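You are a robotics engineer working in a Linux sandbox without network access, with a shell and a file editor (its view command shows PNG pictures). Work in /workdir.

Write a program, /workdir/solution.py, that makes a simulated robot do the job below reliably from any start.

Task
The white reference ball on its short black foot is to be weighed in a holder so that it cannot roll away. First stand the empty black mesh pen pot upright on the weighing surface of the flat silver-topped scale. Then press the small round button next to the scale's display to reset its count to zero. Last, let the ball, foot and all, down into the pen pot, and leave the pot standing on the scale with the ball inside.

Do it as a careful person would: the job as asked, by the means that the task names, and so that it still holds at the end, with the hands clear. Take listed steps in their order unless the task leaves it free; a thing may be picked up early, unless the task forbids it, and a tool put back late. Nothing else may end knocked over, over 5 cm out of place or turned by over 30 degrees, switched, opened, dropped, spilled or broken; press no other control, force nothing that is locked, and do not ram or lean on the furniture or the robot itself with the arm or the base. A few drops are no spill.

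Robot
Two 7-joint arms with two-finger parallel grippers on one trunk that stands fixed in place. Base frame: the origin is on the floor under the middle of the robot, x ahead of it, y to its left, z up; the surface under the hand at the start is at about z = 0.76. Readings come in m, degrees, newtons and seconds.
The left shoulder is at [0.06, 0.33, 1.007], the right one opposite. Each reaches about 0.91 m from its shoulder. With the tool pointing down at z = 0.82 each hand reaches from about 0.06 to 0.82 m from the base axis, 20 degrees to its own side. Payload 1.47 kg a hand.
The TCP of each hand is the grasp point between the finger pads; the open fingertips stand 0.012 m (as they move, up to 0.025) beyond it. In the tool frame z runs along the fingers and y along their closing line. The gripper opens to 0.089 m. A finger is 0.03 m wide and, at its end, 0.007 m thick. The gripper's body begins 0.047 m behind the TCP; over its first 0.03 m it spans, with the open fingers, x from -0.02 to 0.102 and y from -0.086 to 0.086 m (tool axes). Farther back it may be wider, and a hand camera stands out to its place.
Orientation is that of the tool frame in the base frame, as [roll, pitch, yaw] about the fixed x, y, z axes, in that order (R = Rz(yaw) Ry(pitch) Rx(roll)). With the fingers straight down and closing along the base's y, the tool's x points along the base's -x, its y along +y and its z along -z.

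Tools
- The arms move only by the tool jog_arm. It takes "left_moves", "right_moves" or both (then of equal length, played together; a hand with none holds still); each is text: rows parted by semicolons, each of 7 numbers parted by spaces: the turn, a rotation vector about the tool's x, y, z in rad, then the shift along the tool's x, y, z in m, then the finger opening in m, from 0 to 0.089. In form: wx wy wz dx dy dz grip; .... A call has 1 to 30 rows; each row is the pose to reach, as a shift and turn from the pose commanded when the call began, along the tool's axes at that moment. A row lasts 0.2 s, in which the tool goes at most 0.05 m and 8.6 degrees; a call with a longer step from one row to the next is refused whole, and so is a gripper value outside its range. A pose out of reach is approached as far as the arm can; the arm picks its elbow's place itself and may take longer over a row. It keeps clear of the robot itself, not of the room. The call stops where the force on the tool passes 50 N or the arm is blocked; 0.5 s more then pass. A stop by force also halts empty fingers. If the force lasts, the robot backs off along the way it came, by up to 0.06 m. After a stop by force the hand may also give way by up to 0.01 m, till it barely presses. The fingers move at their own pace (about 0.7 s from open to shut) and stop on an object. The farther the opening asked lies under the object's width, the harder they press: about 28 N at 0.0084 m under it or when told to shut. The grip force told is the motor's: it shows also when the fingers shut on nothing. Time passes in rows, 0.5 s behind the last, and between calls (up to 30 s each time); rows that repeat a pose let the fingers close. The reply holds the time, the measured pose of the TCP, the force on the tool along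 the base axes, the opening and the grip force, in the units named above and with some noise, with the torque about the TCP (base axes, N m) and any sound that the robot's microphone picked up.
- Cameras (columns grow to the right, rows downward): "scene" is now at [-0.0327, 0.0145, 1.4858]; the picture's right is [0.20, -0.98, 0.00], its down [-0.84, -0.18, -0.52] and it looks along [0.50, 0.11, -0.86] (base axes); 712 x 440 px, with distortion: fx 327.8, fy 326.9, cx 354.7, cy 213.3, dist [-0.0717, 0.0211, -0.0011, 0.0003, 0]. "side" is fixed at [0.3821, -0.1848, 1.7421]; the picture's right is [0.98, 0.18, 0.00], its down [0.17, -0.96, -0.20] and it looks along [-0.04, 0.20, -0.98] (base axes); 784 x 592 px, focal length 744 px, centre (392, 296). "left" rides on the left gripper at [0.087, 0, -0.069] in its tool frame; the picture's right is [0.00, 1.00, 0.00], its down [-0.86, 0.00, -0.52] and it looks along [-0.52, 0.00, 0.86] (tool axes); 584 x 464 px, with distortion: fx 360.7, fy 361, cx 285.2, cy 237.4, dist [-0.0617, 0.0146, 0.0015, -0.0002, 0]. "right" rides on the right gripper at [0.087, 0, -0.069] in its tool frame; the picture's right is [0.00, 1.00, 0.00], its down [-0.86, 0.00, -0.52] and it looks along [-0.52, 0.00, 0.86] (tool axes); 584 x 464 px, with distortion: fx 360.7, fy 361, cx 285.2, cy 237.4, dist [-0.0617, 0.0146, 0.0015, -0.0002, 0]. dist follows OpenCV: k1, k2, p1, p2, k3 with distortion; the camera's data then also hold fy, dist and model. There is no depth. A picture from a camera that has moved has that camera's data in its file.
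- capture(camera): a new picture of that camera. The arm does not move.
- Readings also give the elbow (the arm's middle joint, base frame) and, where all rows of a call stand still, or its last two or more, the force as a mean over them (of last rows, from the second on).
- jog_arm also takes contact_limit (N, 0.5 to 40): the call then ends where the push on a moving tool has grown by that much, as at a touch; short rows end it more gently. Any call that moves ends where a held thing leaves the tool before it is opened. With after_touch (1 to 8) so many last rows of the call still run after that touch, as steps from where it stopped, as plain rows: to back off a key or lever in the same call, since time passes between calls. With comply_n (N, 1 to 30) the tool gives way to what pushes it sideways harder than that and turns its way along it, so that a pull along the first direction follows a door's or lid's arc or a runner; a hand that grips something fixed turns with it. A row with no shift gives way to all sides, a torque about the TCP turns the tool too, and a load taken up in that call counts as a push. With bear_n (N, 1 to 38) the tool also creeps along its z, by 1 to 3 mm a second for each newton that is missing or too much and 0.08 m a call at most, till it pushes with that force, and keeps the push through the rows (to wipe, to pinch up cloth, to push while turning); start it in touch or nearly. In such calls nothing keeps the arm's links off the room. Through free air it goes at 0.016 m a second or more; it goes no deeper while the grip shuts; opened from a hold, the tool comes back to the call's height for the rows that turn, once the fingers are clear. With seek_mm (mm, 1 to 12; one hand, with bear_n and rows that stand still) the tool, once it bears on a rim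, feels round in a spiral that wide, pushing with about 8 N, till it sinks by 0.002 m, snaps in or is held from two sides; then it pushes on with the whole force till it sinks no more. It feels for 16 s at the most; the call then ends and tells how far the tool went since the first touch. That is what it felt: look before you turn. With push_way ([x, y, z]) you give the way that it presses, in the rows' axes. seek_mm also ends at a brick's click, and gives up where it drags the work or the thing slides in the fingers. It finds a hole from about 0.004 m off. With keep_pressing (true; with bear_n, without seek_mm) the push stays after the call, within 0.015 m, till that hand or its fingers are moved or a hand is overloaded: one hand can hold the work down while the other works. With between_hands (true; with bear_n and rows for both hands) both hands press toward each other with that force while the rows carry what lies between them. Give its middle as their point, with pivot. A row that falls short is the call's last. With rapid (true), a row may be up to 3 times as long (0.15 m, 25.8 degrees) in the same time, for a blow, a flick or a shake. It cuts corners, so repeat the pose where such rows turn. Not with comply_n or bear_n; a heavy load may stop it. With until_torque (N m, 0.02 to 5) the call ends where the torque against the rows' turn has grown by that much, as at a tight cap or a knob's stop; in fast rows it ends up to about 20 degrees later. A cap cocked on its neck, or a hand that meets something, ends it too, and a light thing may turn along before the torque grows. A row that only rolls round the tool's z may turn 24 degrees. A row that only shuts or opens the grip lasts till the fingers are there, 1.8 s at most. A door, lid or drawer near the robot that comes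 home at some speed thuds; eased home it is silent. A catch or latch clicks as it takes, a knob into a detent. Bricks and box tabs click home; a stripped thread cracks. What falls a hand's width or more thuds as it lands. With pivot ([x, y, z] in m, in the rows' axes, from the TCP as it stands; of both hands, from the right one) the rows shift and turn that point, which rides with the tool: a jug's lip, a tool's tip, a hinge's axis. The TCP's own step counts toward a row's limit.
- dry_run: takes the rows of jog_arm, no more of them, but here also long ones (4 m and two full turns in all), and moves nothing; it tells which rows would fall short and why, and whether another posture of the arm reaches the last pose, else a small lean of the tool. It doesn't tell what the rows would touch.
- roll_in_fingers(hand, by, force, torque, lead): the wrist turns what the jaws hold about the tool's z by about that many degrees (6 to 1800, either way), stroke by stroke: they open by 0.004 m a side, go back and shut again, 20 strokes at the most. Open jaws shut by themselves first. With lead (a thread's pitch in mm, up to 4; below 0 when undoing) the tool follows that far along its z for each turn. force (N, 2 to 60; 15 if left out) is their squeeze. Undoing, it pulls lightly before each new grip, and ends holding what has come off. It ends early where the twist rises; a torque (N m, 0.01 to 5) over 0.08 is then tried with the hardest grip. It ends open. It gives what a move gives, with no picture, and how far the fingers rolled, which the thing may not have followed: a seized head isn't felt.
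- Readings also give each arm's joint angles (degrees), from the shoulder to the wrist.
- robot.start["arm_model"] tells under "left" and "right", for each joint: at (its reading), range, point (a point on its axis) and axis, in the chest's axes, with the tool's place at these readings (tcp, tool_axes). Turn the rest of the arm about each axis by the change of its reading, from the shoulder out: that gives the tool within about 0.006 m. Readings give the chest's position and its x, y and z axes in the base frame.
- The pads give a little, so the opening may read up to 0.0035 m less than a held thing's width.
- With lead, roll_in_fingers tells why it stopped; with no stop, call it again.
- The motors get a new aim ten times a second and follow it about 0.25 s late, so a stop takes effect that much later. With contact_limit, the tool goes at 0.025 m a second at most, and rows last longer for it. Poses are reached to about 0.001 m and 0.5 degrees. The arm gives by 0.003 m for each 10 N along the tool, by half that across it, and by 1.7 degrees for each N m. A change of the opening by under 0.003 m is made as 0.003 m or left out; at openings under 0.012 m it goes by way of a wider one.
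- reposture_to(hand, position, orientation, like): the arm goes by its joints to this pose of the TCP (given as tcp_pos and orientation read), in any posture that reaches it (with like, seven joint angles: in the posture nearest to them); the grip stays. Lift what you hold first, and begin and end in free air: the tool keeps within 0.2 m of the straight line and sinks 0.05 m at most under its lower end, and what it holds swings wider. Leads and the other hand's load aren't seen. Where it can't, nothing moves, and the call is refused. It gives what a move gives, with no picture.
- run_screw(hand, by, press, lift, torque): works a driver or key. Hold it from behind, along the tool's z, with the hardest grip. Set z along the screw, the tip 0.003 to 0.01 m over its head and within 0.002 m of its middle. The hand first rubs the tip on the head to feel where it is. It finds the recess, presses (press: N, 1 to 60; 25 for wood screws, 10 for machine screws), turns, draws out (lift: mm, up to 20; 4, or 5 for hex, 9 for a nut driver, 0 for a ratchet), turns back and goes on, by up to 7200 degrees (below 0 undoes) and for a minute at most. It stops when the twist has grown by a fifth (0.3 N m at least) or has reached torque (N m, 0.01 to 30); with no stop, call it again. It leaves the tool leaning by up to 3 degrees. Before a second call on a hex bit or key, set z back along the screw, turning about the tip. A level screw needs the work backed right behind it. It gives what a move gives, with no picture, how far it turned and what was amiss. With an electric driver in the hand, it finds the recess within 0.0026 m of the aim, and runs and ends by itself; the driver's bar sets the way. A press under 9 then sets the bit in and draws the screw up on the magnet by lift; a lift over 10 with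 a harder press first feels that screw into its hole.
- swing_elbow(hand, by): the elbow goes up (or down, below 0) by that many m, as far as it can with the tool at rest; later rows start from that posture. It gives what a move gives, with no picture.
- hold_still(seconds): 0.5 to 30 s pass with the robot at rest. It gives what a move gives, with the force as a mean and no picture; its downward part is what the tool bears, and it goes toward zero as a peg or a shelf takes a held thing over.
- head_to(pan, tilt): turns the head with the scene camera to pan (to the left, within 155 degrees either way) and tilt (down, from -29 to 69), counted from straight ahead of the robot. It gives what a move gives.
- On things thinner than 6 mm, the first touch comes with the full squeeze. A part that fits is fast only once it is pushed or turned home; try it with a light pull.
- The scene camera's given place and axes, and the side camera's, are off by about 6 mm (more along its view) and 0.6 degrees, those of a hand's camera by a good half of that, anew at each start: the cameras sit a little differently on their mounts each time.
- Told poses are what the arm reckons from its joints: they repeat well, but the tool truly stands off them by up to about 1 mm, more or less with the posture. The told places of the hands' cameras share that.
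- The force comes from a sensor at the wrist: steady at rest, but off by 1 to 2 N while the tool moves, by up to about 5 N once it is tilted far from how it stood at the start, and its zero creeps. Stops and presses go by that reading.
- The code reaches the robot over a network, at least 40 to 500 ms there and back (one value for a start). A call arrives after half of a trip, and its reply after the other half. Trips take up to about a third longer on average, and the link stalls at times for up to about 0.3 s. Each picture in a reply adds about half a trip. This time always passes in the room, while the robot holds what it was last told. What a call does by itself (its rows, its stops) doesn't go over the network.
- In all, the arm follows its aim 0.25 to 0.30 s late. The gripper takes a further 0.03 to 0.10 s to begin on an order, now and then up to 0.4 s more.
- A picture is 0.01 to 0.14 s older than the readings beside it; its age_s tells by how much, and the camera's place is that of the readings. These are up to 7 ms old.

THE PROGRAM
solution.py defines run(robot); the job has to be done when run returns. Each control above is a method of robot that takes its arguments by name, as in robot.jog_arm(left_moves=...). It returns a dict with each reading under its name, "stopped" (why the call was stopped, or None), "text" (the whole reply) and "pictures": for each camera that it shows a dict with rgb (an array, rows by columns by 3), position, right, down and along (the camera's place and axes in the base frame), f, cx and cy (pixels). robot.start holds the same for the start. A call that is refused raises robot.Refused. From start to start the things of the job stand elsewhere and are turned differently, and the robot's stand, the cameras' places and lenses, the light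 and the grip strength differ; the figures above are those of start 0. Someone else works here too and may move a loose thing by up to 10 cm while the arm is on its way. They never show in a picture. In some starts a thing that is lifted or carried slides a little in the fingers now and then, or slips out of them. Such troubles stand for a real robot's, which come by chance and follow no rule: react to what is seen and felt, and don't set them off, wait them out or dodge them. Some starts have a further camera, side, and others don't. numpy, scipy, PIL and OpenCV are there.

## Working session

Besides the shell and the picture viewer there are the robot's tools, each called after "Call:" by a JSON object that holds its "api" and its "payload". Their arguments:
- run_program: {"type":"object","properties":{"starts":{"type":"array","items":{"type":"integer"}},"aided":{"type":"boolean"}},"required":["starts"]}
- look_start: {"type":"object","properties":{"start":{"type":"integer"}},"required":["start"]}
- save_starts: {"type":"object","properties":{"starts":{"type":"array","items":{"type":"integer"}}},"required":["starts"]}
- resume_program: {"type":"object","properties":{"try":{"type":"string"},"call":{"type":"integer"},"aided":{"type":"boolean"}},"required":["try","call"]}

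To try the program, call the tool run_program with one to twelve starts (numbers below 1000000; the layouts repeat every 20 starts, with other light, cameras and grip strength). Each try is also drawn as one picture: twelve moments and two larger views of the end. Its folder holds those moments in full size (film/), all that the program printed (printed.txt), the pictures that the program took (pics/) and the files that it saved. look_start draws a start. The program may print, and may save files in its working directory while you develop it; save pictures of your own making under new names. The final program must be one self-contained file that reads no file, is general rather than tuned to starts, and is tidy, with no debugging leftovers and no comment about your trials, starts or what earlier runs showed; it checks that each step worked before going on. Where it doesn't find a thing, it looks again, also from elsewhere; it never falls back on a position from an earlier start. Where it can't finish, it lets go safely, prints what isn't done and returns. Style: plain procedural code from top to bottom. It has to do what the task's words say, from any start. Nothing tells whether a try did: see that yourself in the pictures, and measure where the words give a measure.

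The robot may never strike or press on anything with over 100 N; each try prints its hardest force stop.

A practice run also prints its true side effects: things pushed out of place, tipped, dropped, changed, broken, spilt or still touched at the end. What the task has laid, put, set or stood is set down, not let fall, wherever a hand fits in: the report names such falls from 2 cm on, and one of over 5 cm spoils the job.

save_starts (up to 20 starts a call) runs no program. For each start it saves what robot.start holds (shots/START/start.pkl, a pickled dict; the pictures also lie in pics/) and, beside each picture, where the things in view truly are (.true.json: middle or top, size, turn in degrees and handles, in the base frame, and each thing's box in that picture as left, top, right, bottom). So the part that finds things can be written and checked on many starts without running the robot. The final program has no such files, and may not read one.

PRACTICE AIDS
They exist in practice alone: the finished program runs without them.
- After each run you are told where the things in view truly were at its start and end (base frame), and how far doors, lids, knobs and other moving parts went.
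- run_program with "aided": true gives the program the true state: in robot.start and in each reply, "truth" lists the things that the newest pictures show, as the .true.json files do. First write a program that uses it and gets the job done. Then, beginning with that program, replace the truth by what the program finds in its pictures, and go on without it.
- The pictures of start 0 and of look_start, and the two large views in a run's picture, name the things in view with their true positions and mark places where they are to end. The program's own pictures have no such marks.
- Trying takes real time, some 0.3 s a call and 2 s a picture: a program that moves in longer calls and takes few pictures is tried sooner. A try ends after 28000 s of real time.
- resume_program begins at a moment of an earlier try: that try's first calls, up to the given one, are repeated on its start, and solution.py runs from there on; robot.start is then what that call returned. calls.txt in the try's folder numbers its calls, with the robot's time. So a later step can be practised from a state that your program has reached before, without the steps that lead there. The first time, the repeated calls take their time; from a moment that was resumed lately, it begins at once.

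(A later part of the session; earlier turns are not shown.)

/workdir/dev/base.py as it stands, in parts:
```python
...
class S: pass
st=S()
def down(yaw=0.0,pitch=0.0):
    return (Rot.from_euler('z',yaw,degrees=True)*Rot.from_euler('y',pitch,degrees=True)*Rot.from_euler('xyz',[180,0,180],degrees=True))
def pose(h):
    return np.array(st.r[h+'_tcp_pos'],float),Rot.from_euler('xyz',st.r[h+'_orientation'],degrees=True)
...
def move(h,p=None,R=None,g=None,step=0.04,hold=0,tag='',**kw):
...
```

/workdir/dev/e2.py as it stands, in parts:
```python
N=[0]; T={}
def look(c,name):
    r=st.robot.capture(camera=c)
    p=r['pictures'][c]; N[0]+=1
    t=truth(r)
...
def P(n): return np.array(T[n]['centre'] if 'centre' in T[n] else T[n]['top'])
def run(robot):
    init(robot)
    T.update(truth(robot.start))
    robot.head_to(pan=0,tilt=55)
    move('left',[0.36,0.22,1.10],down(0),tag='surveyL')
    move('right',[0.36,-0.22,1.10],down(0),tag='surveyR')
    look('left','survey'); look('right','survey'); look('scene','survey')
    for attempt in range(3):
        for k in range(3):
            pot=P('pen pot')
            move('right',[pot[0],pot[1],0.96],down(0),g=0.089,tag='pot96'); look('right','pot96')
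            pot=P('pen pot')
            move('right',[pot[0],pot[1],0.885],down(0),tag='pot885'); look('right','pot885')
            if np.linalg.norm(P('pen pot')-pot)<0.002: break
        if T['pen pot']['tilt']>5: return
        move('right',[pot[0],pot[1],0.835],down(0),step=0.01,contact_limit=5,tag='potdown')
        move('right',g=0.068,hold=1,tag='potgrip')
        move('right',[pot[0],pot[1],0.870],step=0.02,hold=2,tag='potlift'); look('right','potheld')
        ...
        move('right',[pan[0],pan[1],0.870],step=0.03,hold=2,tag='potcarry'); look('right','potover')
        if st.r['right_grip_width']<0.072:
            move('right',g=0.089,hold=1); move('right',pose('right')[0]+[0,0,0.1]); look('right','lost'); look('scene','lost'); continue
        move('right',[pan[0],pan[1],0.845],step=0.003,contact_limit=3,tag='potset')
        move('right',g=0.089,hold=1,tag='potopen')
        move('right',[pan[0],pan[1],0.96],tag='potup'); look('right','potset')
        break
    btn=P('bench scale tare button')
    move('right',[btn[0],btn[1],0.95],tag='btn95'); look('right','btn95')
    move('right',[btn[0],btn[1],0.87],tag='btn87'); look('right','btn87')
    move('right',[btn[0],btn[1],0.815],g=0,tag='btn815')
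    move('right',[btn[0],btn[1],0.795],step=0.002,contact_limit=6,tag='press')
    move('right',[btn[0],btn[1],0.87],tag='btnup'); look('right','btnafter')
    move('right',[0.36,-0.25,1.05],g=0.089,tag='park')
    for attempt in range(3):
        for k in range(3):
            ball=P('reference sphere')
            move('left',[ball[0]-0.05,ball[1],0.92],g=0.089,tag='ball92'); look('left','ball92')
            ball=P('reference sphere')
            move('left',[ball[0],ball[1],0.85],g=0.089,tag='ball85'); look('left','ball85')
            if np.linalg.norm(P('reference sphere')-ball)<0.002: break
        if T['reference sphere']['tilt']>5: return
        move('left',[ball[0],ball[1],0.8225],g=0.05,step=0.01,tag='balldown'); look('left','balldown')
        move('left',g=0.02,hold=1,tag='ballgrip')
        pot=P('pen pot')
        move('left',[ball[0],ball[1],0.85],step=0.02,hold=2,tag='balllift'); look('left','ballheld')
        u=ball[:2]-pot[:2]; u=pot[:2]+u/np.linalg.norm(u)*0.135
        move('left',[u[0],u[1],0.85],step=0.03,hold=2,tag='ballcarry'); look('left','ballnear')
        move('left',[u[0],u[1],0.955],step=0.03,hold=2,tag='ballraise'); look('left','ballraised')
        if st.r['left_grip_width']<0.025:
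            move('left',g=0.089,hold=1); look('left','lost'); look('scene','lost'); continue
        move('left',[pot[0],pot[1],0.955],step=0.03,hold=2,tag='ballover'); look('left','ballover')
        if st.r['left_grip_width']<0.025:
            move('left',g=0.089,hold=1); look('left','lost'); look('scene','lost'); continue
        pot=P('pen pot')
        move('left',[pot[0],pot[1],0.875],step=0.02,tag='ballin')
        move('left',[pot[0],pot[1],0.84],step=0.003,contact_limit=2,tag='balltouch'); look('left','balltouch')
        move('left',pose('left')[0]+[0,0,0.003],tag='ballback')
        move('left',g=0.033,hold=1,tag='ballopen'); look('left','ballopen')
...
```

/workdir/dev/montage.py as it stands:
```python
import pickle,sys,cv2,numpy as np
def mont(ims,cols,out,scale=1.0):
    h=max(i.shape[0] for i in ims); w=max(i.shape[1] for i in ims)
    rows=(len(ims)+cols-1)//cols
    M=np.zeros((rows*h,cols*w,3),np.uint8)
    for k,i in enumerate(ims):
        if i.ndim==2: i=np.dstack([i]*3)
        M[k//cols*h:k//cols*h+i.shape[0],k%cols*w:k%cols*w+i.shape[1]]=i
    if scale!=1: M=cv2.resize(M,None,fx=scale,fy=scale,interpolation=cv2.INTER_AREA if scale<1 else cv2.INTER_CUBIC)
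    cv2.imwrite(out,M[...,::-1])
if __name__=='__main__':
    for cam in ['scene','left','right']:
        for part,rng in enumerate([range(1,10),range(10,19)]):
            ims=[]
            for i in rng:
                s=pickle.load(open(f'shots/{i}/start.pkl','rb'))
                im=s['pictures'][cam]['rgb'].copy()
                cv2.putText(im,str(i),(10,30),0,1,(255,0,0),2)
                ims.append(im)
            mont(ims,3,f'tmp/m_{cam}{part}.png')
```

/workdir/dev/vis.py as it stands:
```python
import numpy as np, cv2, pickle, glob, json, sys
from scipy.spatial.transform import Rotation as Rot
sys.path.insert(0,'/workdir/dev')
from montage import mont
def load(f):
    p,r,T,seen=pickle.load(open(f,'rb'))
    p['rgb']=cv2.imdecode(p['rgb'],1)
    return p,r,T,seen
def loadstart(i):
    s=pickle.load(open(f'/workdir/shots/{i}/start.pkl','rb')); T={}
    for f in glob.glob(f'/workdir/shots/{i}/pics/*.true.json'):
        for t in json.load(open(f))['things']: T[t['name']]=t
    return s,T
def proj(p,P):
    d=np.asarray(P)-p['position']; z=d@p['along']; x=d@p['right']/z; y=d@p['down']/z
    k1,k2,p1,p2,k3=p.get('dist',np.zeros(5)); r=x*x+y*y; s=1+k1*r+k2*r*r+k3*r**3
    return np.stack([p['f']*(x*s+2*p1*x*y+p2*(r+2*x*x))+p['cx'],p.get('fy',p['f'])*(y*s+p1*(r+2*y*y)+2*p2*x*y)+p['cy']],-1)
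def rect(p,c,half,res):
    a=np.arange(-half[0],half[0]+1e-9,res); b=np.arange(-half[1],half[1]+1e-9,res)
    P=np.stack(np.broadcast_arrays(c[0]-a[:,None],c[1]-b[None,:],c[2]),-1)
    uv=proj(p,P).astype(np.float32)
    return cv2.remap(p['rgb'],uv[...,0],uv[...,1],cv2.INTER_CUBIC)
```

View /workdir/tmp/a.png

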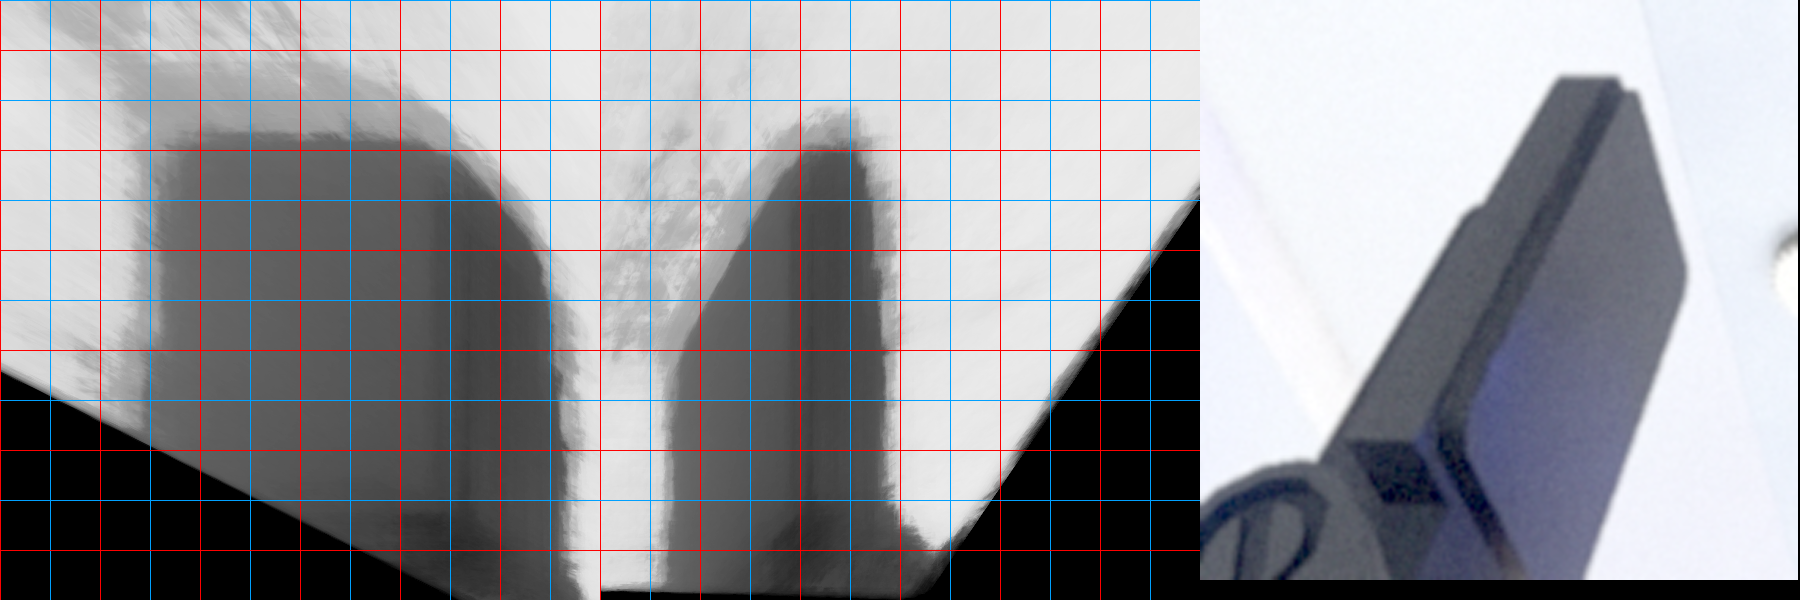

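```bash
cd /workdir; python3 - <<'E'
s=open('dev/e2.py').read()
s=s.replace("N=[0]; T={}","""N=[0]; T={}
import builtins
def print(*a):
    with open('log.txt','a') as f: builtins.print(*a,file=f)""")
a=s.index("    for attempt in range(3):\n        for k in range(3):\n            pot=P"); b=s.index("    btn=P(")
s=s[:a]+"""    for attempt in range(4):
        for k in range(4):
            pot=P('pen pot')
            move('right',[pot[0],pot[1],0.96],down(0),g=0.089,tag='pot96'); look('right','pot96')
            pot=P('pen pot')
            move('right',[pot[0],pot[1],0.89],down(0),tag='pot885'); look('right','pot885')
            if np.linalg.norm(P('pen pot')-pot)<0.002: break
        if T['pen pot']['tilt']>8: return
        z=pot[2]+0.019
        move('right',[pot[0],pot[1],z],down(0),step=0.01,contact_limit=5,tag='potdown'); look('right','potdown')
        move('right',g=0.068,hold=3,tag='potgrip'); look('right','potgrip')
        z+=0.809-pot[2]+0.035
        move('right',[pot[0],pot[1],z],step=0.02,hold=3,tag='potlift'); look('right','potheld')
        pan=P('bench scale pan')
        if P('pen pot')[2]>0.832:
            move('right',[pan[0],pan[1],z],step=0.02,hold=3,contact_limit=2,tag='potcarry'); look('right','potover')
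        if st.r['stopped'] or P('pen pot')[2]<0.82:
            move('right',g=0.089,hold=1); move('right',pose('right')[0]+[0,0,0.1]); look('right','lost'); look('scene','lost'); continue
        move('right',[pan[0],pan[1],z-0.025],step=0.003,contact_limit=3,tag='potset')
        move('right',g=0.089,hold=1,tag='potopen')
        move('right',[pan[0],pan[1],0.96],tag='potup'); look('right','potset')
        break
"""+s[b:]
s=s.replace("""    move('right',[btn[0],btn[1],0.95],tag='btn95'); look('right','btn95')
    move('right',[btn[0],btn[1],0.87],tag='btn87'); look('right','btn87')
""","""    move('right',[btn[0],btn[1]+0.055,0.95],tag='btn95'); look('right','btn95')
    btn=P('bench scale tare button')
    move('right',[btn[0]-0.02,btn[1],0.86],tag='btn87'); look('right','btn87')
    btn=P('bench scale tare button')
""").replace("move('right',[btn[0],btn[1],0.87],tag='btnup')","move('right',[btn[0]-0.02,btn[1],0.86],tag='btnup')")
s=s.replace("        if st.r['left_grip_width']<0.025:\n            move('left',g=0.089,hold=1); look('left','lost'); look('scene','lost'); continue","        if lost(): continue")
s=s.replace("look('left','ballheld')\n","look('left','ballheld')\n        if lost(): continue\n").replace("look('left','ballnear')\n","look('left','ballnear')\n        if lost(): continue\n")
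s=s.replace("def run(robot):","""def lost():
    if st.r['left_grip_width']>0.025 and 'left' not in (st.r['stopped'] or ''): return False
    print('LOST',st.r['text'])
    look('left','lost'); look('scene','lost')
    p=pose('left')[0]; move('left',[p[0],p[1],1.0],g=0.089,hold=1); look('left','lost'); look('scene','lost'); return True
def run(robot):""")
open('dev/e3.py','w').write(s)
E
cat dev/base.py dev/e3.py > solution.py; python3 -c "import solution"
```

```text
(no output)
```

Call:
{"api": "run_program", "payload": {"starts": [3,4,6,7,8,9,10,11,12,13], "aided": true}}

```text
start 3: the program ran to its end; ended at 80 s after 70 calls; force stops 0; side effects: none; picture: runs/005_start3/film.png
truly, at the start (base frame, m): pen pot middle [0.404, -0.389, 0.809], turned 132.0 degrees; bench scale pan top [0.538, -0.05, 0.778], turned -90.0 degrees; bench scale tare button middle [0.434, -0.105, 0.779], slid to -0.0 (shut 0.0, open 0.002); reference sphere middle [0.553, 0.321, 0.789], turned 37.0 degrees; bench scale middle [0.52, -0.05, 0.769], turned -90.0 degrees
truly, at the end (base frame, m): pen pot middle [0.539, -0.051, 0.827], turned 135.0 degrees; bench scale pan top [0.538, -0.05, 0.778], turned -90.0 degrees; bench scale tare button middle [0.434, -0.105, 0.779], slid to -0.0 (shut 0.0, open 0.002); reference sphere middle [0.537, -0.051, 0.811], turned 39.0 degrees; bench scale middle [0.52, -0.05, 0.769], turned -90.0 degrees; cast bracket middle [0.7, -0.175, 0.785], turned -70.0 degrees; target plate middle [0.76, 0.0, 0.764], turned -90.0 degrees; broken bronze impeller middle [0.695, -0.28, 0.774], turned -90.0 degrees; scan button middle [0.765, 0.183, 0.789], slid to -0.0 (shut 0.0, open 0.003); polished mould insert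 middle [0.82, -0.2, 0.775], turned -98.0 degrees; nylon gear middle [0.7, -0.38, 0.773], turned -90.0 degrees
truly, parts that move: bench scale tare button slides from 0 (shut) to 2 (open) mm: -0 at the start, -0 to 1.5 on the way, -0 at the end; scan button slides from 0 (shut) to 3 (open) mm: -0 at the start, -0 to -0 on the way, -0 at the end

start 4: the program ran to its end; ended at 94 s after 60 calls; force stops 0; side effects: none; picture: runs/005_start4/film.png
truly, at the start (base frame, m): pen pot middle [0.417, -0.345, 0.809], turned 142.0 degrees; bench scale pan top [0.538, 0.0, 0.778], turned -90.0 degrees; bench scale tare button middle [0.434, -0.055, 0.779], slid to -0.0 (shut 0.0, open 0.002); reference sphere middle [0.403, 0.232, 0.789], turned -166.0 degrees; bench scale middle [0.52, 0.0, 0.769], turned -90.0 degrees
truly, at the end (base frame, m): pen pot middle [0.539, 0.0, 0.827], turned 144.0 degrees; bench scale pan top [0.538, 0.0, 0.778], turned -90.0 degrees; bench scale tare button middle [0.434, -0.055, 0.779], slid to -0.0 (shut 0.0, open 0.002); reference sphere middle [0.534, -0.003, 0.811], turned 149.0 degrees; bench scale middle [0.52, 0.0, 0.769], turned -90.0 degrees; cast bracket middle [0.7, -0.125, 0.785], turned -70.0 degrees; target plate middle [0.76, 0.05, 0.764], turned -90.0 degrees; broken bronze impeller middle [0.695, -0.23, 0.774], turned -90.0 degrees; polished mould insert middle [0.82, -0.15, 0.775], turned -98.0 degrees; nylon gear middle [0.7, -0.33, 0.773], turned -90.0 degrees
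truly, parts that move: bench scale tare button slides from 0 (shut) to 2 (open) mm: -0 at the start, -0 to 1.5 on the way, -0 at the end; scan button slides from 0 (shut) to 3 (open) mm: -0 at the start, -0 to -0 on the way, -0 at the end

start 6: the program ran to its end; ended at 66 s after 60 calls; force stops 0; side effects: none; picture: runs/005_start6/film.png
truly, at the start (base frame, m): pen pot middle [0.353, -0.245, 0.809], turned -139.0 degrees; bench scale pan top [0.488, -0.05, 0.778], turned -90.0 degrees; bench scale tare button middle [0.384, -0.105, 0.779], slid to -0.0 (shut 0.0, open 0.002); reference sphere middle [0.454, 0.208, 0.789], turned -111.0 degrees; bench scale middle [0.47, -0.05, 0.769], turned -90.0 degrees
truly, at the end (base frame, m): pen pot middle [0.489, -0.049, 0.827], turned -139.0 degrees; bench scale pan top [0.488, -0.05, 0.778], turned -90.0 degrees; bench scale tare button middle [0.384, -0.105, 0.779], slid to -0.0 (shut 0.0, open 0.002); reference sphere middle [0.488, -0.051, 0.811], turned -110.0 degrees; bench scale middle [0.47, -0.05, 0.769], turned -90.0 degrees; cast bracket middle [0.65, -0.175, 0.785], turned -70.0 degrees; target plate middle [0.71, 0.0, 0.764], turned -90.0 degrees; broken bronze impeller middle [0.645, -0.28, 0.774], turned -90.0 degrees; scan button middle [0.715, 0.183, 0.789], slid to -0.0 (shut 0.0, open 0.003); polished mould insert middle [0.77, -0.2, 0.775], turned -98.0 degrees; nylon gear middle [0.65, -0.38, 0.773], turned -90.0 degrees
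truly, parts that move: bench scale tare button slides from 0 (shut) to 2 (open) mm: -0 at the start, -0 to 1.5 on the way, -0 at the end; scan button slides from 0 (shut) to 3 (open) mm: -0 at the start, -0 to -0 on the way, -0 at the end

start 7: the program ran to its end; ended at 85 s after 88 calls; force stops 0; side effects: none; picture: runs/005_start7/film.png
truly, at the start (base frame, m): pen pot middle [0.488, -0.149, 0.809], turned -144.0 degrees; bench scale pan top [0.588, 0.05, 0.778], turned -90.0 degrees; bench scale tare button middle [0.484, -0.005, 0.779], slid to -0.0 (shut 0.0, open 0.002); reference sphere middle [0.477, 0.276, 0.789], turned -114.0 degrees; bench scale middle [0.57, 0.05, 0.769], turned -90.0 degrees
truly, at the end (base frame, m): pen pot middle [0.588, 0.05, 0.827], turned -135.0 degrees; bench scale pan top [0.588, 0.05, 0.778], turned -90.0 degrees; bench scale tare button middle [0.484, -0.005, 0.779], slid to -0.0 (shut 0.0, open 0.002); reference sphere middle [0.587, 0.049, 0.811], turned -119.0 degrees; bench scale middle [0.57, 0.05, 0.769], turned -90.0 degrees; cast bracket middle [0.75, -0.075, 0.785], turned -70.0 degrees; target plate middle [0.81, 0.1, 0.764], turned -90.0 degrees; broken bronze impeller middle [0.745, -0.18, 0.774], turned -90.0 degrees; scan button middle [0.815, 0.283, 0.789], slid to -0.0 (shut 0.0, open 0.003); polished mould insert middle [0.87, -0.1, 0.775], turned -98.0 degrees; nylon gear middle [0.75, -0.28, 0.773], turned -90.0 degrees
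truly, parts that move: bench scale tare button slides from 0 (shut) to 2 (open) mm: -0 at the start, -0 to 1.4 on the way, -0 at the end; scan button slides from 0 (shut) to 3 (open) mm: -0 at the start, -0 to -0 on the way, -0 at the end

start 8: the program ran to its end; ended at 62 s after 53 calls; force stops 0; side effects: none; picture: runs/005_start8/film.png
truly, at the start (base frame, m): pen pot middle [0.342, -0.381, 0.809], turned -133.0 degrees; bench scale pan top [0.488, -0.05, 0.778], turned -90.0 degrees; bench scale tare button middle [0.384, -0.105, 0.779], slid to -0.0 (shut 0.0, open 0.002); reference sphere middle [0.383, 0.102, 0.789], turned -61.0 degrees; bench scale middle [0.47, -0.05, 0.769], turned -90.0 degrees; nylon gear middle [0.65, -0.38, 0.773], turned -90.0 degrees; cast bracket middle [0.65, -0.175, 0.785], turned -70.0 degrees
truly, at the end (base frame, m): pen pot middle [0.488, -0.051, 0.827], turned -135.0 degrees; bench scale pan top [0.488, -0.05, 0.778], turned -90.0 degrees; bench scale tare button middle [0.384, -0.105, 0.779], slid to -0.0 (shut 0.0, open 0.002); reference sphere middle [0.456, 0.039, 0.787], turned -88.0 degrees; bench scale middle [0.47, -0.05, 0.769], turned -90.0 degrees; target plate middle [0.71, 0.0, 0.764], turned -90.0 degrees; scan button middle [0.715, 0.183, 0.789], slid to -0.0 (shut 0.0, open 0.003); cast bracket middle [0.65, -0.175, 0.785], turned -70.0 degrees; scanner tool head middle [0.699, 0.269, 0.792], turned -89.0 degrees; broken bronze impeller middle [0.645, -0.28, 0.774], turned -90.0 degrees; polished mould insert middle [0.77, -0.2, 0.775], turned -98.0 degrees; nylon gear middle [0.65, -0.38, 0.773], turned -90.0 degrees
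truly, parts that move: bench scale tare button slides from 0 (shut) to 2 (open) mm: -0 at the start, -0 to 1.5 on the way, -0 at the end; scan button slides from 0 (shut) to 3 (open) mm: -0 at the start, -0 to -0 on the way, -0 at the end

start 9: the program ran to its end; ended at 74 s after 60 calls; force stops 0; side effects: none; picture: runs/005_start9/film.png
truly, at the start (base frame, m): pen pot middle [0.463, -0.272, 0.809], turned -91.0 degrees; bench scale pan top [0.488, 0.0, 0.778], turned -90.0 degrees; bench scale tare button middle [0.384, -0.055, 0.779], slid to -0.0 (shut 0.0, open 0.002); reference sphere middle [0.322, 0.168, 0.789], turned -100.0 degrees; bench scale middle [0.47, 0.0, 0.769], turned -90.0 degrees
truly, at the end (base frame, m): pen pot middle [0.488, 0.001, 0.827], turned -94.0 degrees; bench scale pan top [0.488, 0.0, 0.778], turned -90.0 degrees; bench scale tare button middle [0.384, -0.055, 0.779], slid to -0.0 (shut 0.0, open 0.002); reference sphere middle [0.488, 0.001, 0.811], turned -101.0 degrees; bench scale middle [0.47, 0.0, 0.769], turned -90.0 degrees; cast bracket middle [0.65, -0.125, 0.785], turned -70.0 degrees; target plate middle [0.71, 0.05, 0.764], turned -90.0 degrees; broken bronze impeller middle [0.645, -0.23, 0.774], turned -90.0 degrees; scan button middle [0.715, 0.233, 0.789], slid to -0.0 (shut 0.0, open 0.003); nylon gear middle [0.65, -0.33, 0.773], turned -90.0 degrees; polished mould insert middle [0.77, -0.15, 0.775], turned -98.0 degrees
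truly, parts that move: bench scale tare button slides from 0 (shut) to 2 (open) mm: -0 at the start, -0 to 1.6 on the way, -0 at the end; scan button slides from 0 (shut) to 3 (open) mm: -0 at the start, -0 to -0 on the way, -0 at the end

start 10: the program ran to its end; ended at 63 s after 56 calls; force stops 0; side effects: none; picture: runs/005_start10/film.png
truly, at the start (base frame, m): pen pot middle [0.602, -0.247, 0.809], turned -23.0 degrees; bench scale pan top [0.588, 0.0, 0.778], turned -90.0 degrees; bench scale tare button middle [0.484, -0.055, 0.779], slid to -0.0 (shut 0.0, open 0.002); reference sphere middle [0.615, 0.245, 0.789], turned -101.0 degrees; bench scale middle [0.57, 0.0, 0.769], turned -90.0 degrees
truly, at the end (base frame, m): pen pot middle [0.588, 0.001, 0.827], turned -23.0 degrees; bench scale pan top [0.588, 0.0, 0.778], turned -90.0 degrees; bench scale tare button middle [0.484, -0.055, 0.779], slid to -0.0 (shut 0.0, open 0.002); reference sphere middle [0.588, -0.003, 0.811], turned -103.0 degrees; bench scale middle [0.57, 0.0, 0.769], turned -90.0 degrees; cast bracket middle [0.75, -0.125, 0.785], turned -70.0 degrees; target plate middle [0.81, 0.05, 0.764], turned -90.0 degrees; broken bronze impeller middle [0.745, -0.23, 0.774], turned -90.0 degrees; scan button middle [0.815, 0.233, 0.789], slid to -0.0 (shut 0.0, open 0.003); polished mould insert middle [0.87, -0.15, 0.775], turned -98.0 degrees; nylon gear middle [0.75, -0.33, 0.773], turned -90.0 degrees
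truly, parts that move: bench scale tare button slides from 0 (shut) to 2 (open) mm: -0 at the start, -0 to 1.4 on the way, -0 at the end; scan button slides from 0 (shut) to 3 (open) mm: -0 at the start, -0 to -0 on the way, -0 at the end

start 11: the program ran to its end; ended at 83 s after 60 calls; force stops 0; side effects: none; picture: runs/005_start11/film.png
truly, at the start (base frame, m): pen pot middle [0.434, -0.31, 0.809], turned -71.0 degrees; bench scale pan top [0.488, 0.0, 0.778], turned -90.0 degrees; bench scale tare button middle [0.384, -0.055, 0.779], slid to -0.0 (shut 0.0, open 0.002); reference sphere middle [0.362, 0.226, 0.789], turned -72.0 degrees; bench scale middle [0.47, 0.0, 0.769], turned -90.0 degrees
truly, at the end (base frame, m): pen pot middle [0.488, 0.0, 0.827], turned -71.0 degrees; bench scale pan top [0.488, 0.0, 0.778], turned -90.0 degrees; bench scale tare button middle [0.384, -0.055, 0.779], slid to -0.0 (shut 0.0, open 0.002); reference sphere middle [0.489, 0.0, 0.811], turned -58.0 degrees; bench scale middle [0.47, 0.0, 0.769], turned -90.0 degrees; cast bracket middle [0.65, -0.125, 0.785], turned -70.0 degrees; target plate middle [0.71, 0.05, 0.764], turned -90.0 degrees; broken bronze impeller middle [0.645, -0.23, 0.774], turned -90.0 degrees; nylon gear middle [0.65, -0.33, 0.773], turned -90.0 degrees; polished mould insert middle [0.77, -0.15, 0.775], turned -98.0 degrees
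truly, parts that move: bench scale tare button slides from 0 (shut) to 2 (open) mm: -0 at the start, -0 to 1.4 on the way, -0 at the end; scan button slides from 0 (shut) to 3 (open) mm: -0 at the start, -0 to -0 on the way, -0 at the end

start 12: the program ran to its end; ended at 83 s after 56 calls; force stops 0; side effects: none; picture: runs/005_start12/film.png
truly, at the start (base frame, m): pen pot middle [0.57, -0.342, 0.809], turned -164.0 degrees; bench scale pan top [0.588, 0.0, 0.778], turned -90.0 degrees; bench scale tare button middle [0.484, -0.055, 0.779], slid to -0.0 (shut 0.0, open 0.002); reference sphere middle [0.539, 0.29, 0.789], turned 109.0 degrees
truly, at the end (base frame, m): pen pot middle [0.587, 0.001, 0.827], turned -164.0 degrees; bench scale pan top [0.588, 0.0, 0.778], turned -90.0 degrees; bench scale tare button middle [0.484, -0.055, 0.779], slid to -0.0 (shut 0.0, open 0.002); reference sphere middle [0.588, 0.001, 0.811], turned 108.0 degrees; bench scale middle [0.57, 0.0, 0.769], turned -90.0 degrees; cast bracket middle [0.75, -0.125, 0.785], turned -70.0 degrees; target plate middle [0.81, 0.05, 0.764], turned -90.0 degrees; broken bronze impeller middle [0.745, -0.23, 0.774], turned -90.0 degrees; scan button middle [0.815, 0.233, 0.789], slid to -0.0 (shut 0.0, open 0.003); polished mould insert middle [0.87, -0.15, 0.775], turned -98.0 degrees; nylon gear middle [0.75, -0.33, 0.773], turned -90.0 degrees
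truly, parts that move: bench scale tare button slides from 0 (shut) to 2 (open) mm: -0 at the start, -0 to 1.5 on the way, -0 at the end; scan button slides from 0 (shut) to 3 (open) mm: -0 at the start, -0 to -0 on the way, -0 at the end

start 13: the program ran to its end; ended at 25 s after 26 calls; force stops 0; side effects: none; picture: runs/005_start13/film.png
truly, at the start (base frame, m): pen pot middle [0.584, -0.208, 0.809], turned -78.0 degrees; bench scale pan top [0.588, -0.05, 0.778], turned -90.0 degrees; bench scale tare button middle [0.484, -0.105, 0.779], slid to -0.0 (shut 0.0, open 0.002); reference sphere middle [0.497, 0.159, 0.789], turned -121.0 degrees; bench scale middle [0.57, -0.05, 0.769], turned -90.0 degrees
truly, at the end (base frame, m): pen pot middle [0.585, -0.171, 0.818], turned -74.0 degrees; bench scale pan top [0.588, -0.05, 0.778], turned -90.0 degrees; bench scale tare button middle [0.484, -0.105, 0.779], slid to -0.0 (shut 0.0, open 0.002); reference sphere middle [0.497, 0.159, 0.789], turned -121.0 degrees; bench scale middle [0.57, -0.05, 0.769], turned -90.0 degrees; cast bracket middle [0.75, -0.175, 0.785], turned -70.0 degrees; broken bronze impeller middle [0.745, -0.28, 0.774], turned -90.0 degrees; nylon gear middle [0.75, -0.38, 0.773], turned -90.0 degrees; target plate middle [0.81, 0.0, 0.764], turned -90.0 degrees; polished mould insert middle [0.87, -0.2, 0.775], turned -98.0 degrees; chipped flanged bush middle [0.862, -0.32, 0.78], turned -90.0 degrees; magnetic target middle [0.978, -0.282, 0.769], turned -90.0 degrees; scan button middle [0.815, 0.183, 0.789], slid to -0.0 (shut 0.0, open 0.003); magnetic target middle [0.978, -0.33, 0.769], turned -90.0 degrees
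truly, parts that move: bench scale tare button slides from 0 (shut) to 2 (open) mm: -0 at the start, -0 to -0 on the way, -0 at the end; scan button slides from 0 (shut) to 3 (open) mm: -0 at the start, -0 to -0 on the way, -0 at the end
```

```bash
cd /workdir; for i in 3 7 13; do echo == $i; grep -E "pot(grip|lift|carry|set) |TRUTH" runs/005_start$i/log.txt | grep -v sphere | sed 's/stopped in row/S/; s/(right hand): the force on the tool/F/; s/pen pot//'| cut -c1-125; done; echo == 8;  grep -E "ball|TRUTH|LOST|stopped|heard|sound" runs/005_start8/log.txt | grep -v "pot" | cut -c1-200
```

```text
== 3
move potgrip 12.1 [0.4041, -0.3888, 0.8279] F [0.0, 0.0, 0.4] w 0.0781 26.9  []
move potlift 13.8 [0.4044, -0.389, 0.8635] F [-0.3, 0.1, 0.7] w 0.0775 25.6  []
move potgrip 23.3 [0.4056, -0.3894, 0.8278] F [0.2, 0.2, 0.1] w 0.0775 24.7  []
move potlift 25.1 [0.4048, -0.3889, 0.8626] F [0.0, -0.2, -1.3] w 0.0772 24.9  []
   TRUTH potheld  [0.405, -0.39, 0.809] -> [0.404, -0.389, 0.841] tilt 0
move potcarry 41.0 [0.5381, -0.0495, 0.8633] F [0.0, -0.2, -1.3] w 0.0772 24.8  []
   TRUTH potover  [0.404, -0.389, 0.841] -> [0.538, -0.05, 0.842] tilt 0
move potset 43.1 [0.5386, -0.0507, 0.8481] F [-0.1, -0.1, -0.1] w 0.0772 24.9 S 7 F changed by as much as was asked; the comm
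   TRUTH potset  [0.538, -0.05, 0.842] -> [0.539, -0.051, 0.827] tilt 0
== 7
move potgrip 11.7 [0.4875, -0.1492, 0.828] F [-0.3, -0.1, 0.6] w 0.0794 24.9  []
move potlift 13.4 [0.4886, -0.1486, 0.8625] F [0.0, -0.1, -1.0] w 0.0794 24.9  []
   TRUTH potheld  [0.488, -0.15, 0.809] -> [0.489, -0.149, 0.843] tilt 0
move potcarry 17.5 [0.5214, -0.0813, 0.8631] F [0.0, -0.5, 1.6] w 0.0781 24.2 S 5 F changed by as much as was asked; the comm
   TRUTH potover  [0.489, -0.149, 0.843] -> [0.52, -0.082, 0.809] tilt 0
move potgrip 27.0 [0.5203, -0.0819, 0.8282] F [0.0, -0.5, 0.4] w 0.0781 25.8  []
move potlift 28.7 [0.5202, -0.0819, 0.863] F [-0.1, -0.1, -1.1] w 0.0781 25.1  []
   TRUTH potheld  [0.52, -0.083, 0.809] -> [0.52, -0.082, 0.844] tilt 0
move potcarry 33.2 [0.5598, -0.0046, 0.8635] F [-0.1, -0.2, 0.2] w 0.0771 23.7 S 6 F changed by as much as was asked; the com
   TRUTH potover  [0.52, -0.082, 0.844] -> [0.56, -0.005, 0.827] tilt 0
move potgrip 42.5 [0.5604, -0.0044, 0.8461] F [0.4, 0.1, 0.6] w 0.0771 22.4  []
move potlift 44.0 [0.56, -0.0056, 0.8633] F [0.1, -0.2, -1.1] w 0.0771 22.6  []
   TRUTH potheld  [0.56, -0.005, 0.827] -> [0.56, -0.006, 0.844] tilt 0
move potcarry 47.7 [0.587, 0.05, 0.8622] F [0.3, 0.1, -1.0] w 0.0771 22.1  []
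   TRUTH potover  [0.56, -0.006, 0.844] -> [0.587, 0.049, 0.843] tilt 0
move potset 50.0 [0.5878, 0.0506, 0.846] F [0.2, -0.2, 0.3] w 0.0771 22.1 S 8 F changed by as much as was asked; the commande
   TRUTH potset  [0.587, 0.049, 0.843] -> [0.588, 0.05, 0.827] tilt 0
== 13
move potgrip 13.4 [0.5845, -0.2081, 0.8278] F [0.2, -0.3, 0.4] w 0.0784 27.5  []
move potlift 15.4 [0.5839, -0.2076, 0.8625] F [0.0, 0.1, -1.2] w 0.0784 27.4  []
   TRUTH potheld  [0.584, -0.207, 0.809] -> [0.583, -0.207, 0.844] tilt 0
move potcarry 18.6 [0.5849, -0.1598, 0.8639] F [-0.1, -0.1, 0.2] w 0.0784 27.6 S 3 F changed by as much as was asked; the com
   TRUTH potover  [0.583, -0.207, 0.844] -> [0.585, -0.157, 0.826] tilt 3
   TRUTH lost  [0.585, -0.157, 0.826] -> [0.585, -0.171, 0.818] tilt 17
== 8
move press 42.8 [0.3841, -0.1048, 0.8029] F [0.0, 0.5, 2.1] w 0.0 21.7 stopped in row 10 (right hand): the force on the tool changed by as much as was asked; the commanded pose now  
move ball92 47.8 [0.3326, 0.1018, 0.9198] F [0.0, 0.1, -0.1] w 0.0888 0.1  []
move ball85 49.2 [0.3831, 0.1022, 0.8499] F [-0.2, -0.4, -0.3] w 0.0888 0.1  []
move balldown 50.6 [0.383, 0.1023, 0.8226] F [-0.3, 0.2, -0.3] w 0.0499 0.0  []
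move ballgrip 52.1 [0.3831, 0.1022, 0.8229] F [-0.1, 0.1, 0.5] w 0.0293 23.4  []
move balllift 53.6 [0.383, 0.1017, 0.85] F [-0.3, 0.2, -1.4] w 0.0293 23.8  []
   TRUTH ballheld reference sphere [0.383, 0.102, 0.789] -> [0.383, 0.102, 0.817] tilt 0
move ballcarry 55.2 [0.4105, 0.0611, 0.8498] F [-0.6, -0.1, -1.6] w 0.0293 23.4  []
   TRUTH ballnear reference sphere [0.383, 0.102, 0.817] -> [0.413, 0.062, 0.817] tilt 3
move ballraise 56.7 [0.4111, 0.062, 0.9505] F [-0.4, 0.1, -0.4] w 0.0199 0.1 stopped in row 4 (left hand): the held thing left the tool; the commanded pose is now the measured one 
   TRUTH ballraised reference sphere [0.413, 0.062, 0.817] -> [0.456, 0.039, 0.787] tilt 65
LOST clock: 56.7
stopped in row 4 (left hand): the held thing left the tool; the commanded pose is now the measured one
move ball92 60.0 [0.406, 0.0386, 0.9197] F [-0.4, 0.3, -0.2] w 0.0888 0.1  []
move ball85 61.5 [0.4562, 0.0391, 0.8494] F [0.1, 0.0, -0.3] w 0.0888 0.1  []
```

```bash
cd /workdir; cat > dev/core0.py <<'E'
import numpy as np, cv2
from scipy.spatial.transform import Rotation
UP=np.array([0,0,1.0])
RNG=np.random.default_rng(0)
def unit(v):
    return v/np.maximum(np.linalg.norm(v,axis=-1,keepdims=True),1e-9)
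def make_view(p):
    grey=cv2.cvtColor(np.ascontiguousarray(p['rgb']),cv2.COLOR_RGB2GRAY).astype(np.float32)
    v=dict(grey=grey,eye=np.array(p['position'],float),axes=np.array([p['right'],p['down'],p['along']],float),
           focal=np.array([p['f'],p.get('fy',p['f'])]),middle=np.array([p['cx'],p['cy']]),dist=np.array(p.get('dist',np.zeros(5))),edges={})
    return v
def edges(v,blur):
    if blur not in v['edges']:
        s=cv2.GaussianBlur(v['grey'],(0,0),blur)
        g=np.dstack([cv2.Sobel(s,cv2.CV_32F,1,0),cv2.Sobel(s,cv2.CV_32F,0,1)])*blur/8
        m=np.linalg.norm(g,axis=2,keepdims=True)
        v['edges'][blur]=(g/(m+8)).astype(np.float32)
    return v['edges'][blur]
def project(v,P):
    q=(P-v['eye'])@v['axes'].T
    xy=q[...,:2]/np.maximum(q[...,2:],1e-3); x,y=xy[...,0],xy[...,1]
    k1,k2,p1,p2,k3=v['dist']; r=np.minimum(x*x+y*y,2.5); s=1+r*(k1+r*(k2+r*k3))
    return np.stack([x*s+2*p1*x*y+p2*(r+2*x*x),y*s+p1*(r+2*y*y)+2*p2*x*y],-1)*v['focal']+v['middle']
def sample(img,uv):
    m=np.clip(uv,-9,9999).astype(np.float32)
    return cv2.remap(img,m,None,cv2.INTER_LINEAR)
def seg_support(v,line,inside,sign,blur):
    uv=project(v,line); mid=(uv[:,1:]+uv[:,:-1])/2
    n=unit(np.diff(uv,axis=1))[...,::-1]*[1,-1]
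    n=n*np.sign(((mid-project(v,inside)[:,None])*n).sum(-1,keepdims=True))
    g=sample(edges(v,blur),mid)
    across=(g*n).sum(-1); along=np.abs(g[...,0]*n[...,1]-g[...,1]*n[...,0])
    return (sign*across if sign else np.abs(across))-along
def cem(score,mean,spread,rounds=14,n=240):
    mean=np.array(mean,float); cov=np.diag(np.square(spread)); best=(-9,mean)
    for k in range(rounds):
        P=RNG.multivariate_normal(mean,cov,n); P[0]=best[1]
        s=score(P); o=np.argsort(-s)[:n//8]; best=(s[o[0]],P[o[0]])
        d=P[o]-mean; cov=0.3*cov+0.7*d.T@d/len(o)*0.8; mean=P[o].mean(0)
    return best
E
cat > dev/fingers.py <<'E'
import sys; sys.path.insert(0,'/workdir/dev')
from vis import *; from core0 import *
from scipy.optimize import minimize
def toolview(p,r,h):
    R=Rot.from_euler('xyz',r[h+'_orientation'],degrees=True); t=np.array(r[h+'_tcp_pos'])
    v=make_view(p); v['eye']=R.inv().apply(v['eye']-t); v['axes']=R.inv().apply(v['axes']); v['w']=r[h+'_grip_width']; return v
def lines(m,w):
    xf,zt,xn,yo,zt2,yo2=m
    L=[((xf,0,-0.018),(xf,0,0.008),12),((-0.010,0,zt),(0.010,0,zt),8),((xn,0.003,zt2),(xn,0.0065,zt2),4),((xn,yo,0.010),(xn,yo,-0.001),6),((xn,yo2,-0.006),(xn,yo2,-0.020),8)]
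    return [(np.linspace(a,b,n+1)*[1,s,1]+[0,s*w/2,0],np.array([0.005,s*(w/2+0.002),-0.005])) for a,b,n in L for s in(-1,1)]
def sc(v,m,D,blur):
    return np.concatenate([seg_support(v,l[None]-D[:,None],c[None]-D,1,blur) for l,c in lines(m,v['w'])],1).mean(1)
if __name__=='__main__':
    V=[]
    for i in range(20):
        s,T=loadstart(i)
        for h in('left','right'): V.append(toolview(s['pictures'][h],s,h))
    m=np.array([-0.014,0.0115,0.015,0.0075,0.012,0.0085])
    for it in range(4):
        D=[];S=[]
        for v in V:
            s,d=cem(lambda D:sc(v,m,D,4.0),[0,0,0],[0.004]*3)
            s,d=cem(lambda D:sc(v,m,D,1.2),d,[0.001]*3); D.append(d);S.append(s)
        D=np.array(D); print('mean',D.mean(0).round(4),'sd',D.std(0).round(4),'score',np.min(S).round(2),np.mean(S).round(3))
        r=minimize(lambda x:-np.mean([sc(v,x/1000,d[None],1.2)[0] for v,d in zip(V,D)]),m*1000,method='Powell',options=dict(maxiter=2,xtol=0.01))
        m=r.x/1000; print(r.x.round(2),-r.fun)
    ims=[]
    for k in (0,5,9,22):
        v=V[k]; im=cv2.resize(np.dstack([(255*(v['grey']/255)**0.6).astype(np.uint8)]*3),None,fx=1.5,fy=1.5)
        for l,c in lines(m,v['w']):
            for u in project(v,l-D[k]): cv2.circle(im,(int(u[0]*1.5+.75),int(u[1]*1.5+.75)),1,(255,0,0),-1)
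        ims.append(im[400:])
    mont(ims,2,'/workdir/tmp/a.png')
E
time python3 dev/fingers.py
```

```text
mean [ 0.0001 -0.0002  0.001 ] sd [0.0028 0.0019 0.0042] score 0.58 0.704
[-14.    11.59  14.98   7.55  11.8    8.58] 0.7052885077111176
mean [ 0.0001 -0.0002  0.0009] sd [0.0029 0.0019 0.0042] score 0.59 0.707
[-14.    11.59  14.98   7.55  11.67   8.58] 0.7069935017621163
mean [ 0.0001 -0.0002  0.0009] sd [0.0029 0.0019 0.0042] score 0.6 0.707
[-14.    11.51  14.98   7.55  11.67   8.58] 0.7074222202942166
mean [ 0.0001 -0.0002  0.0009] sd [0.0029 0.0019 0.0042] score 0.6 0.708
[-14.    11.51  14.98   7.55  11.67   8.58] 0.7077425770936958
real	1m18.282s
user	1m17.709s
sys	0m0.449s
```

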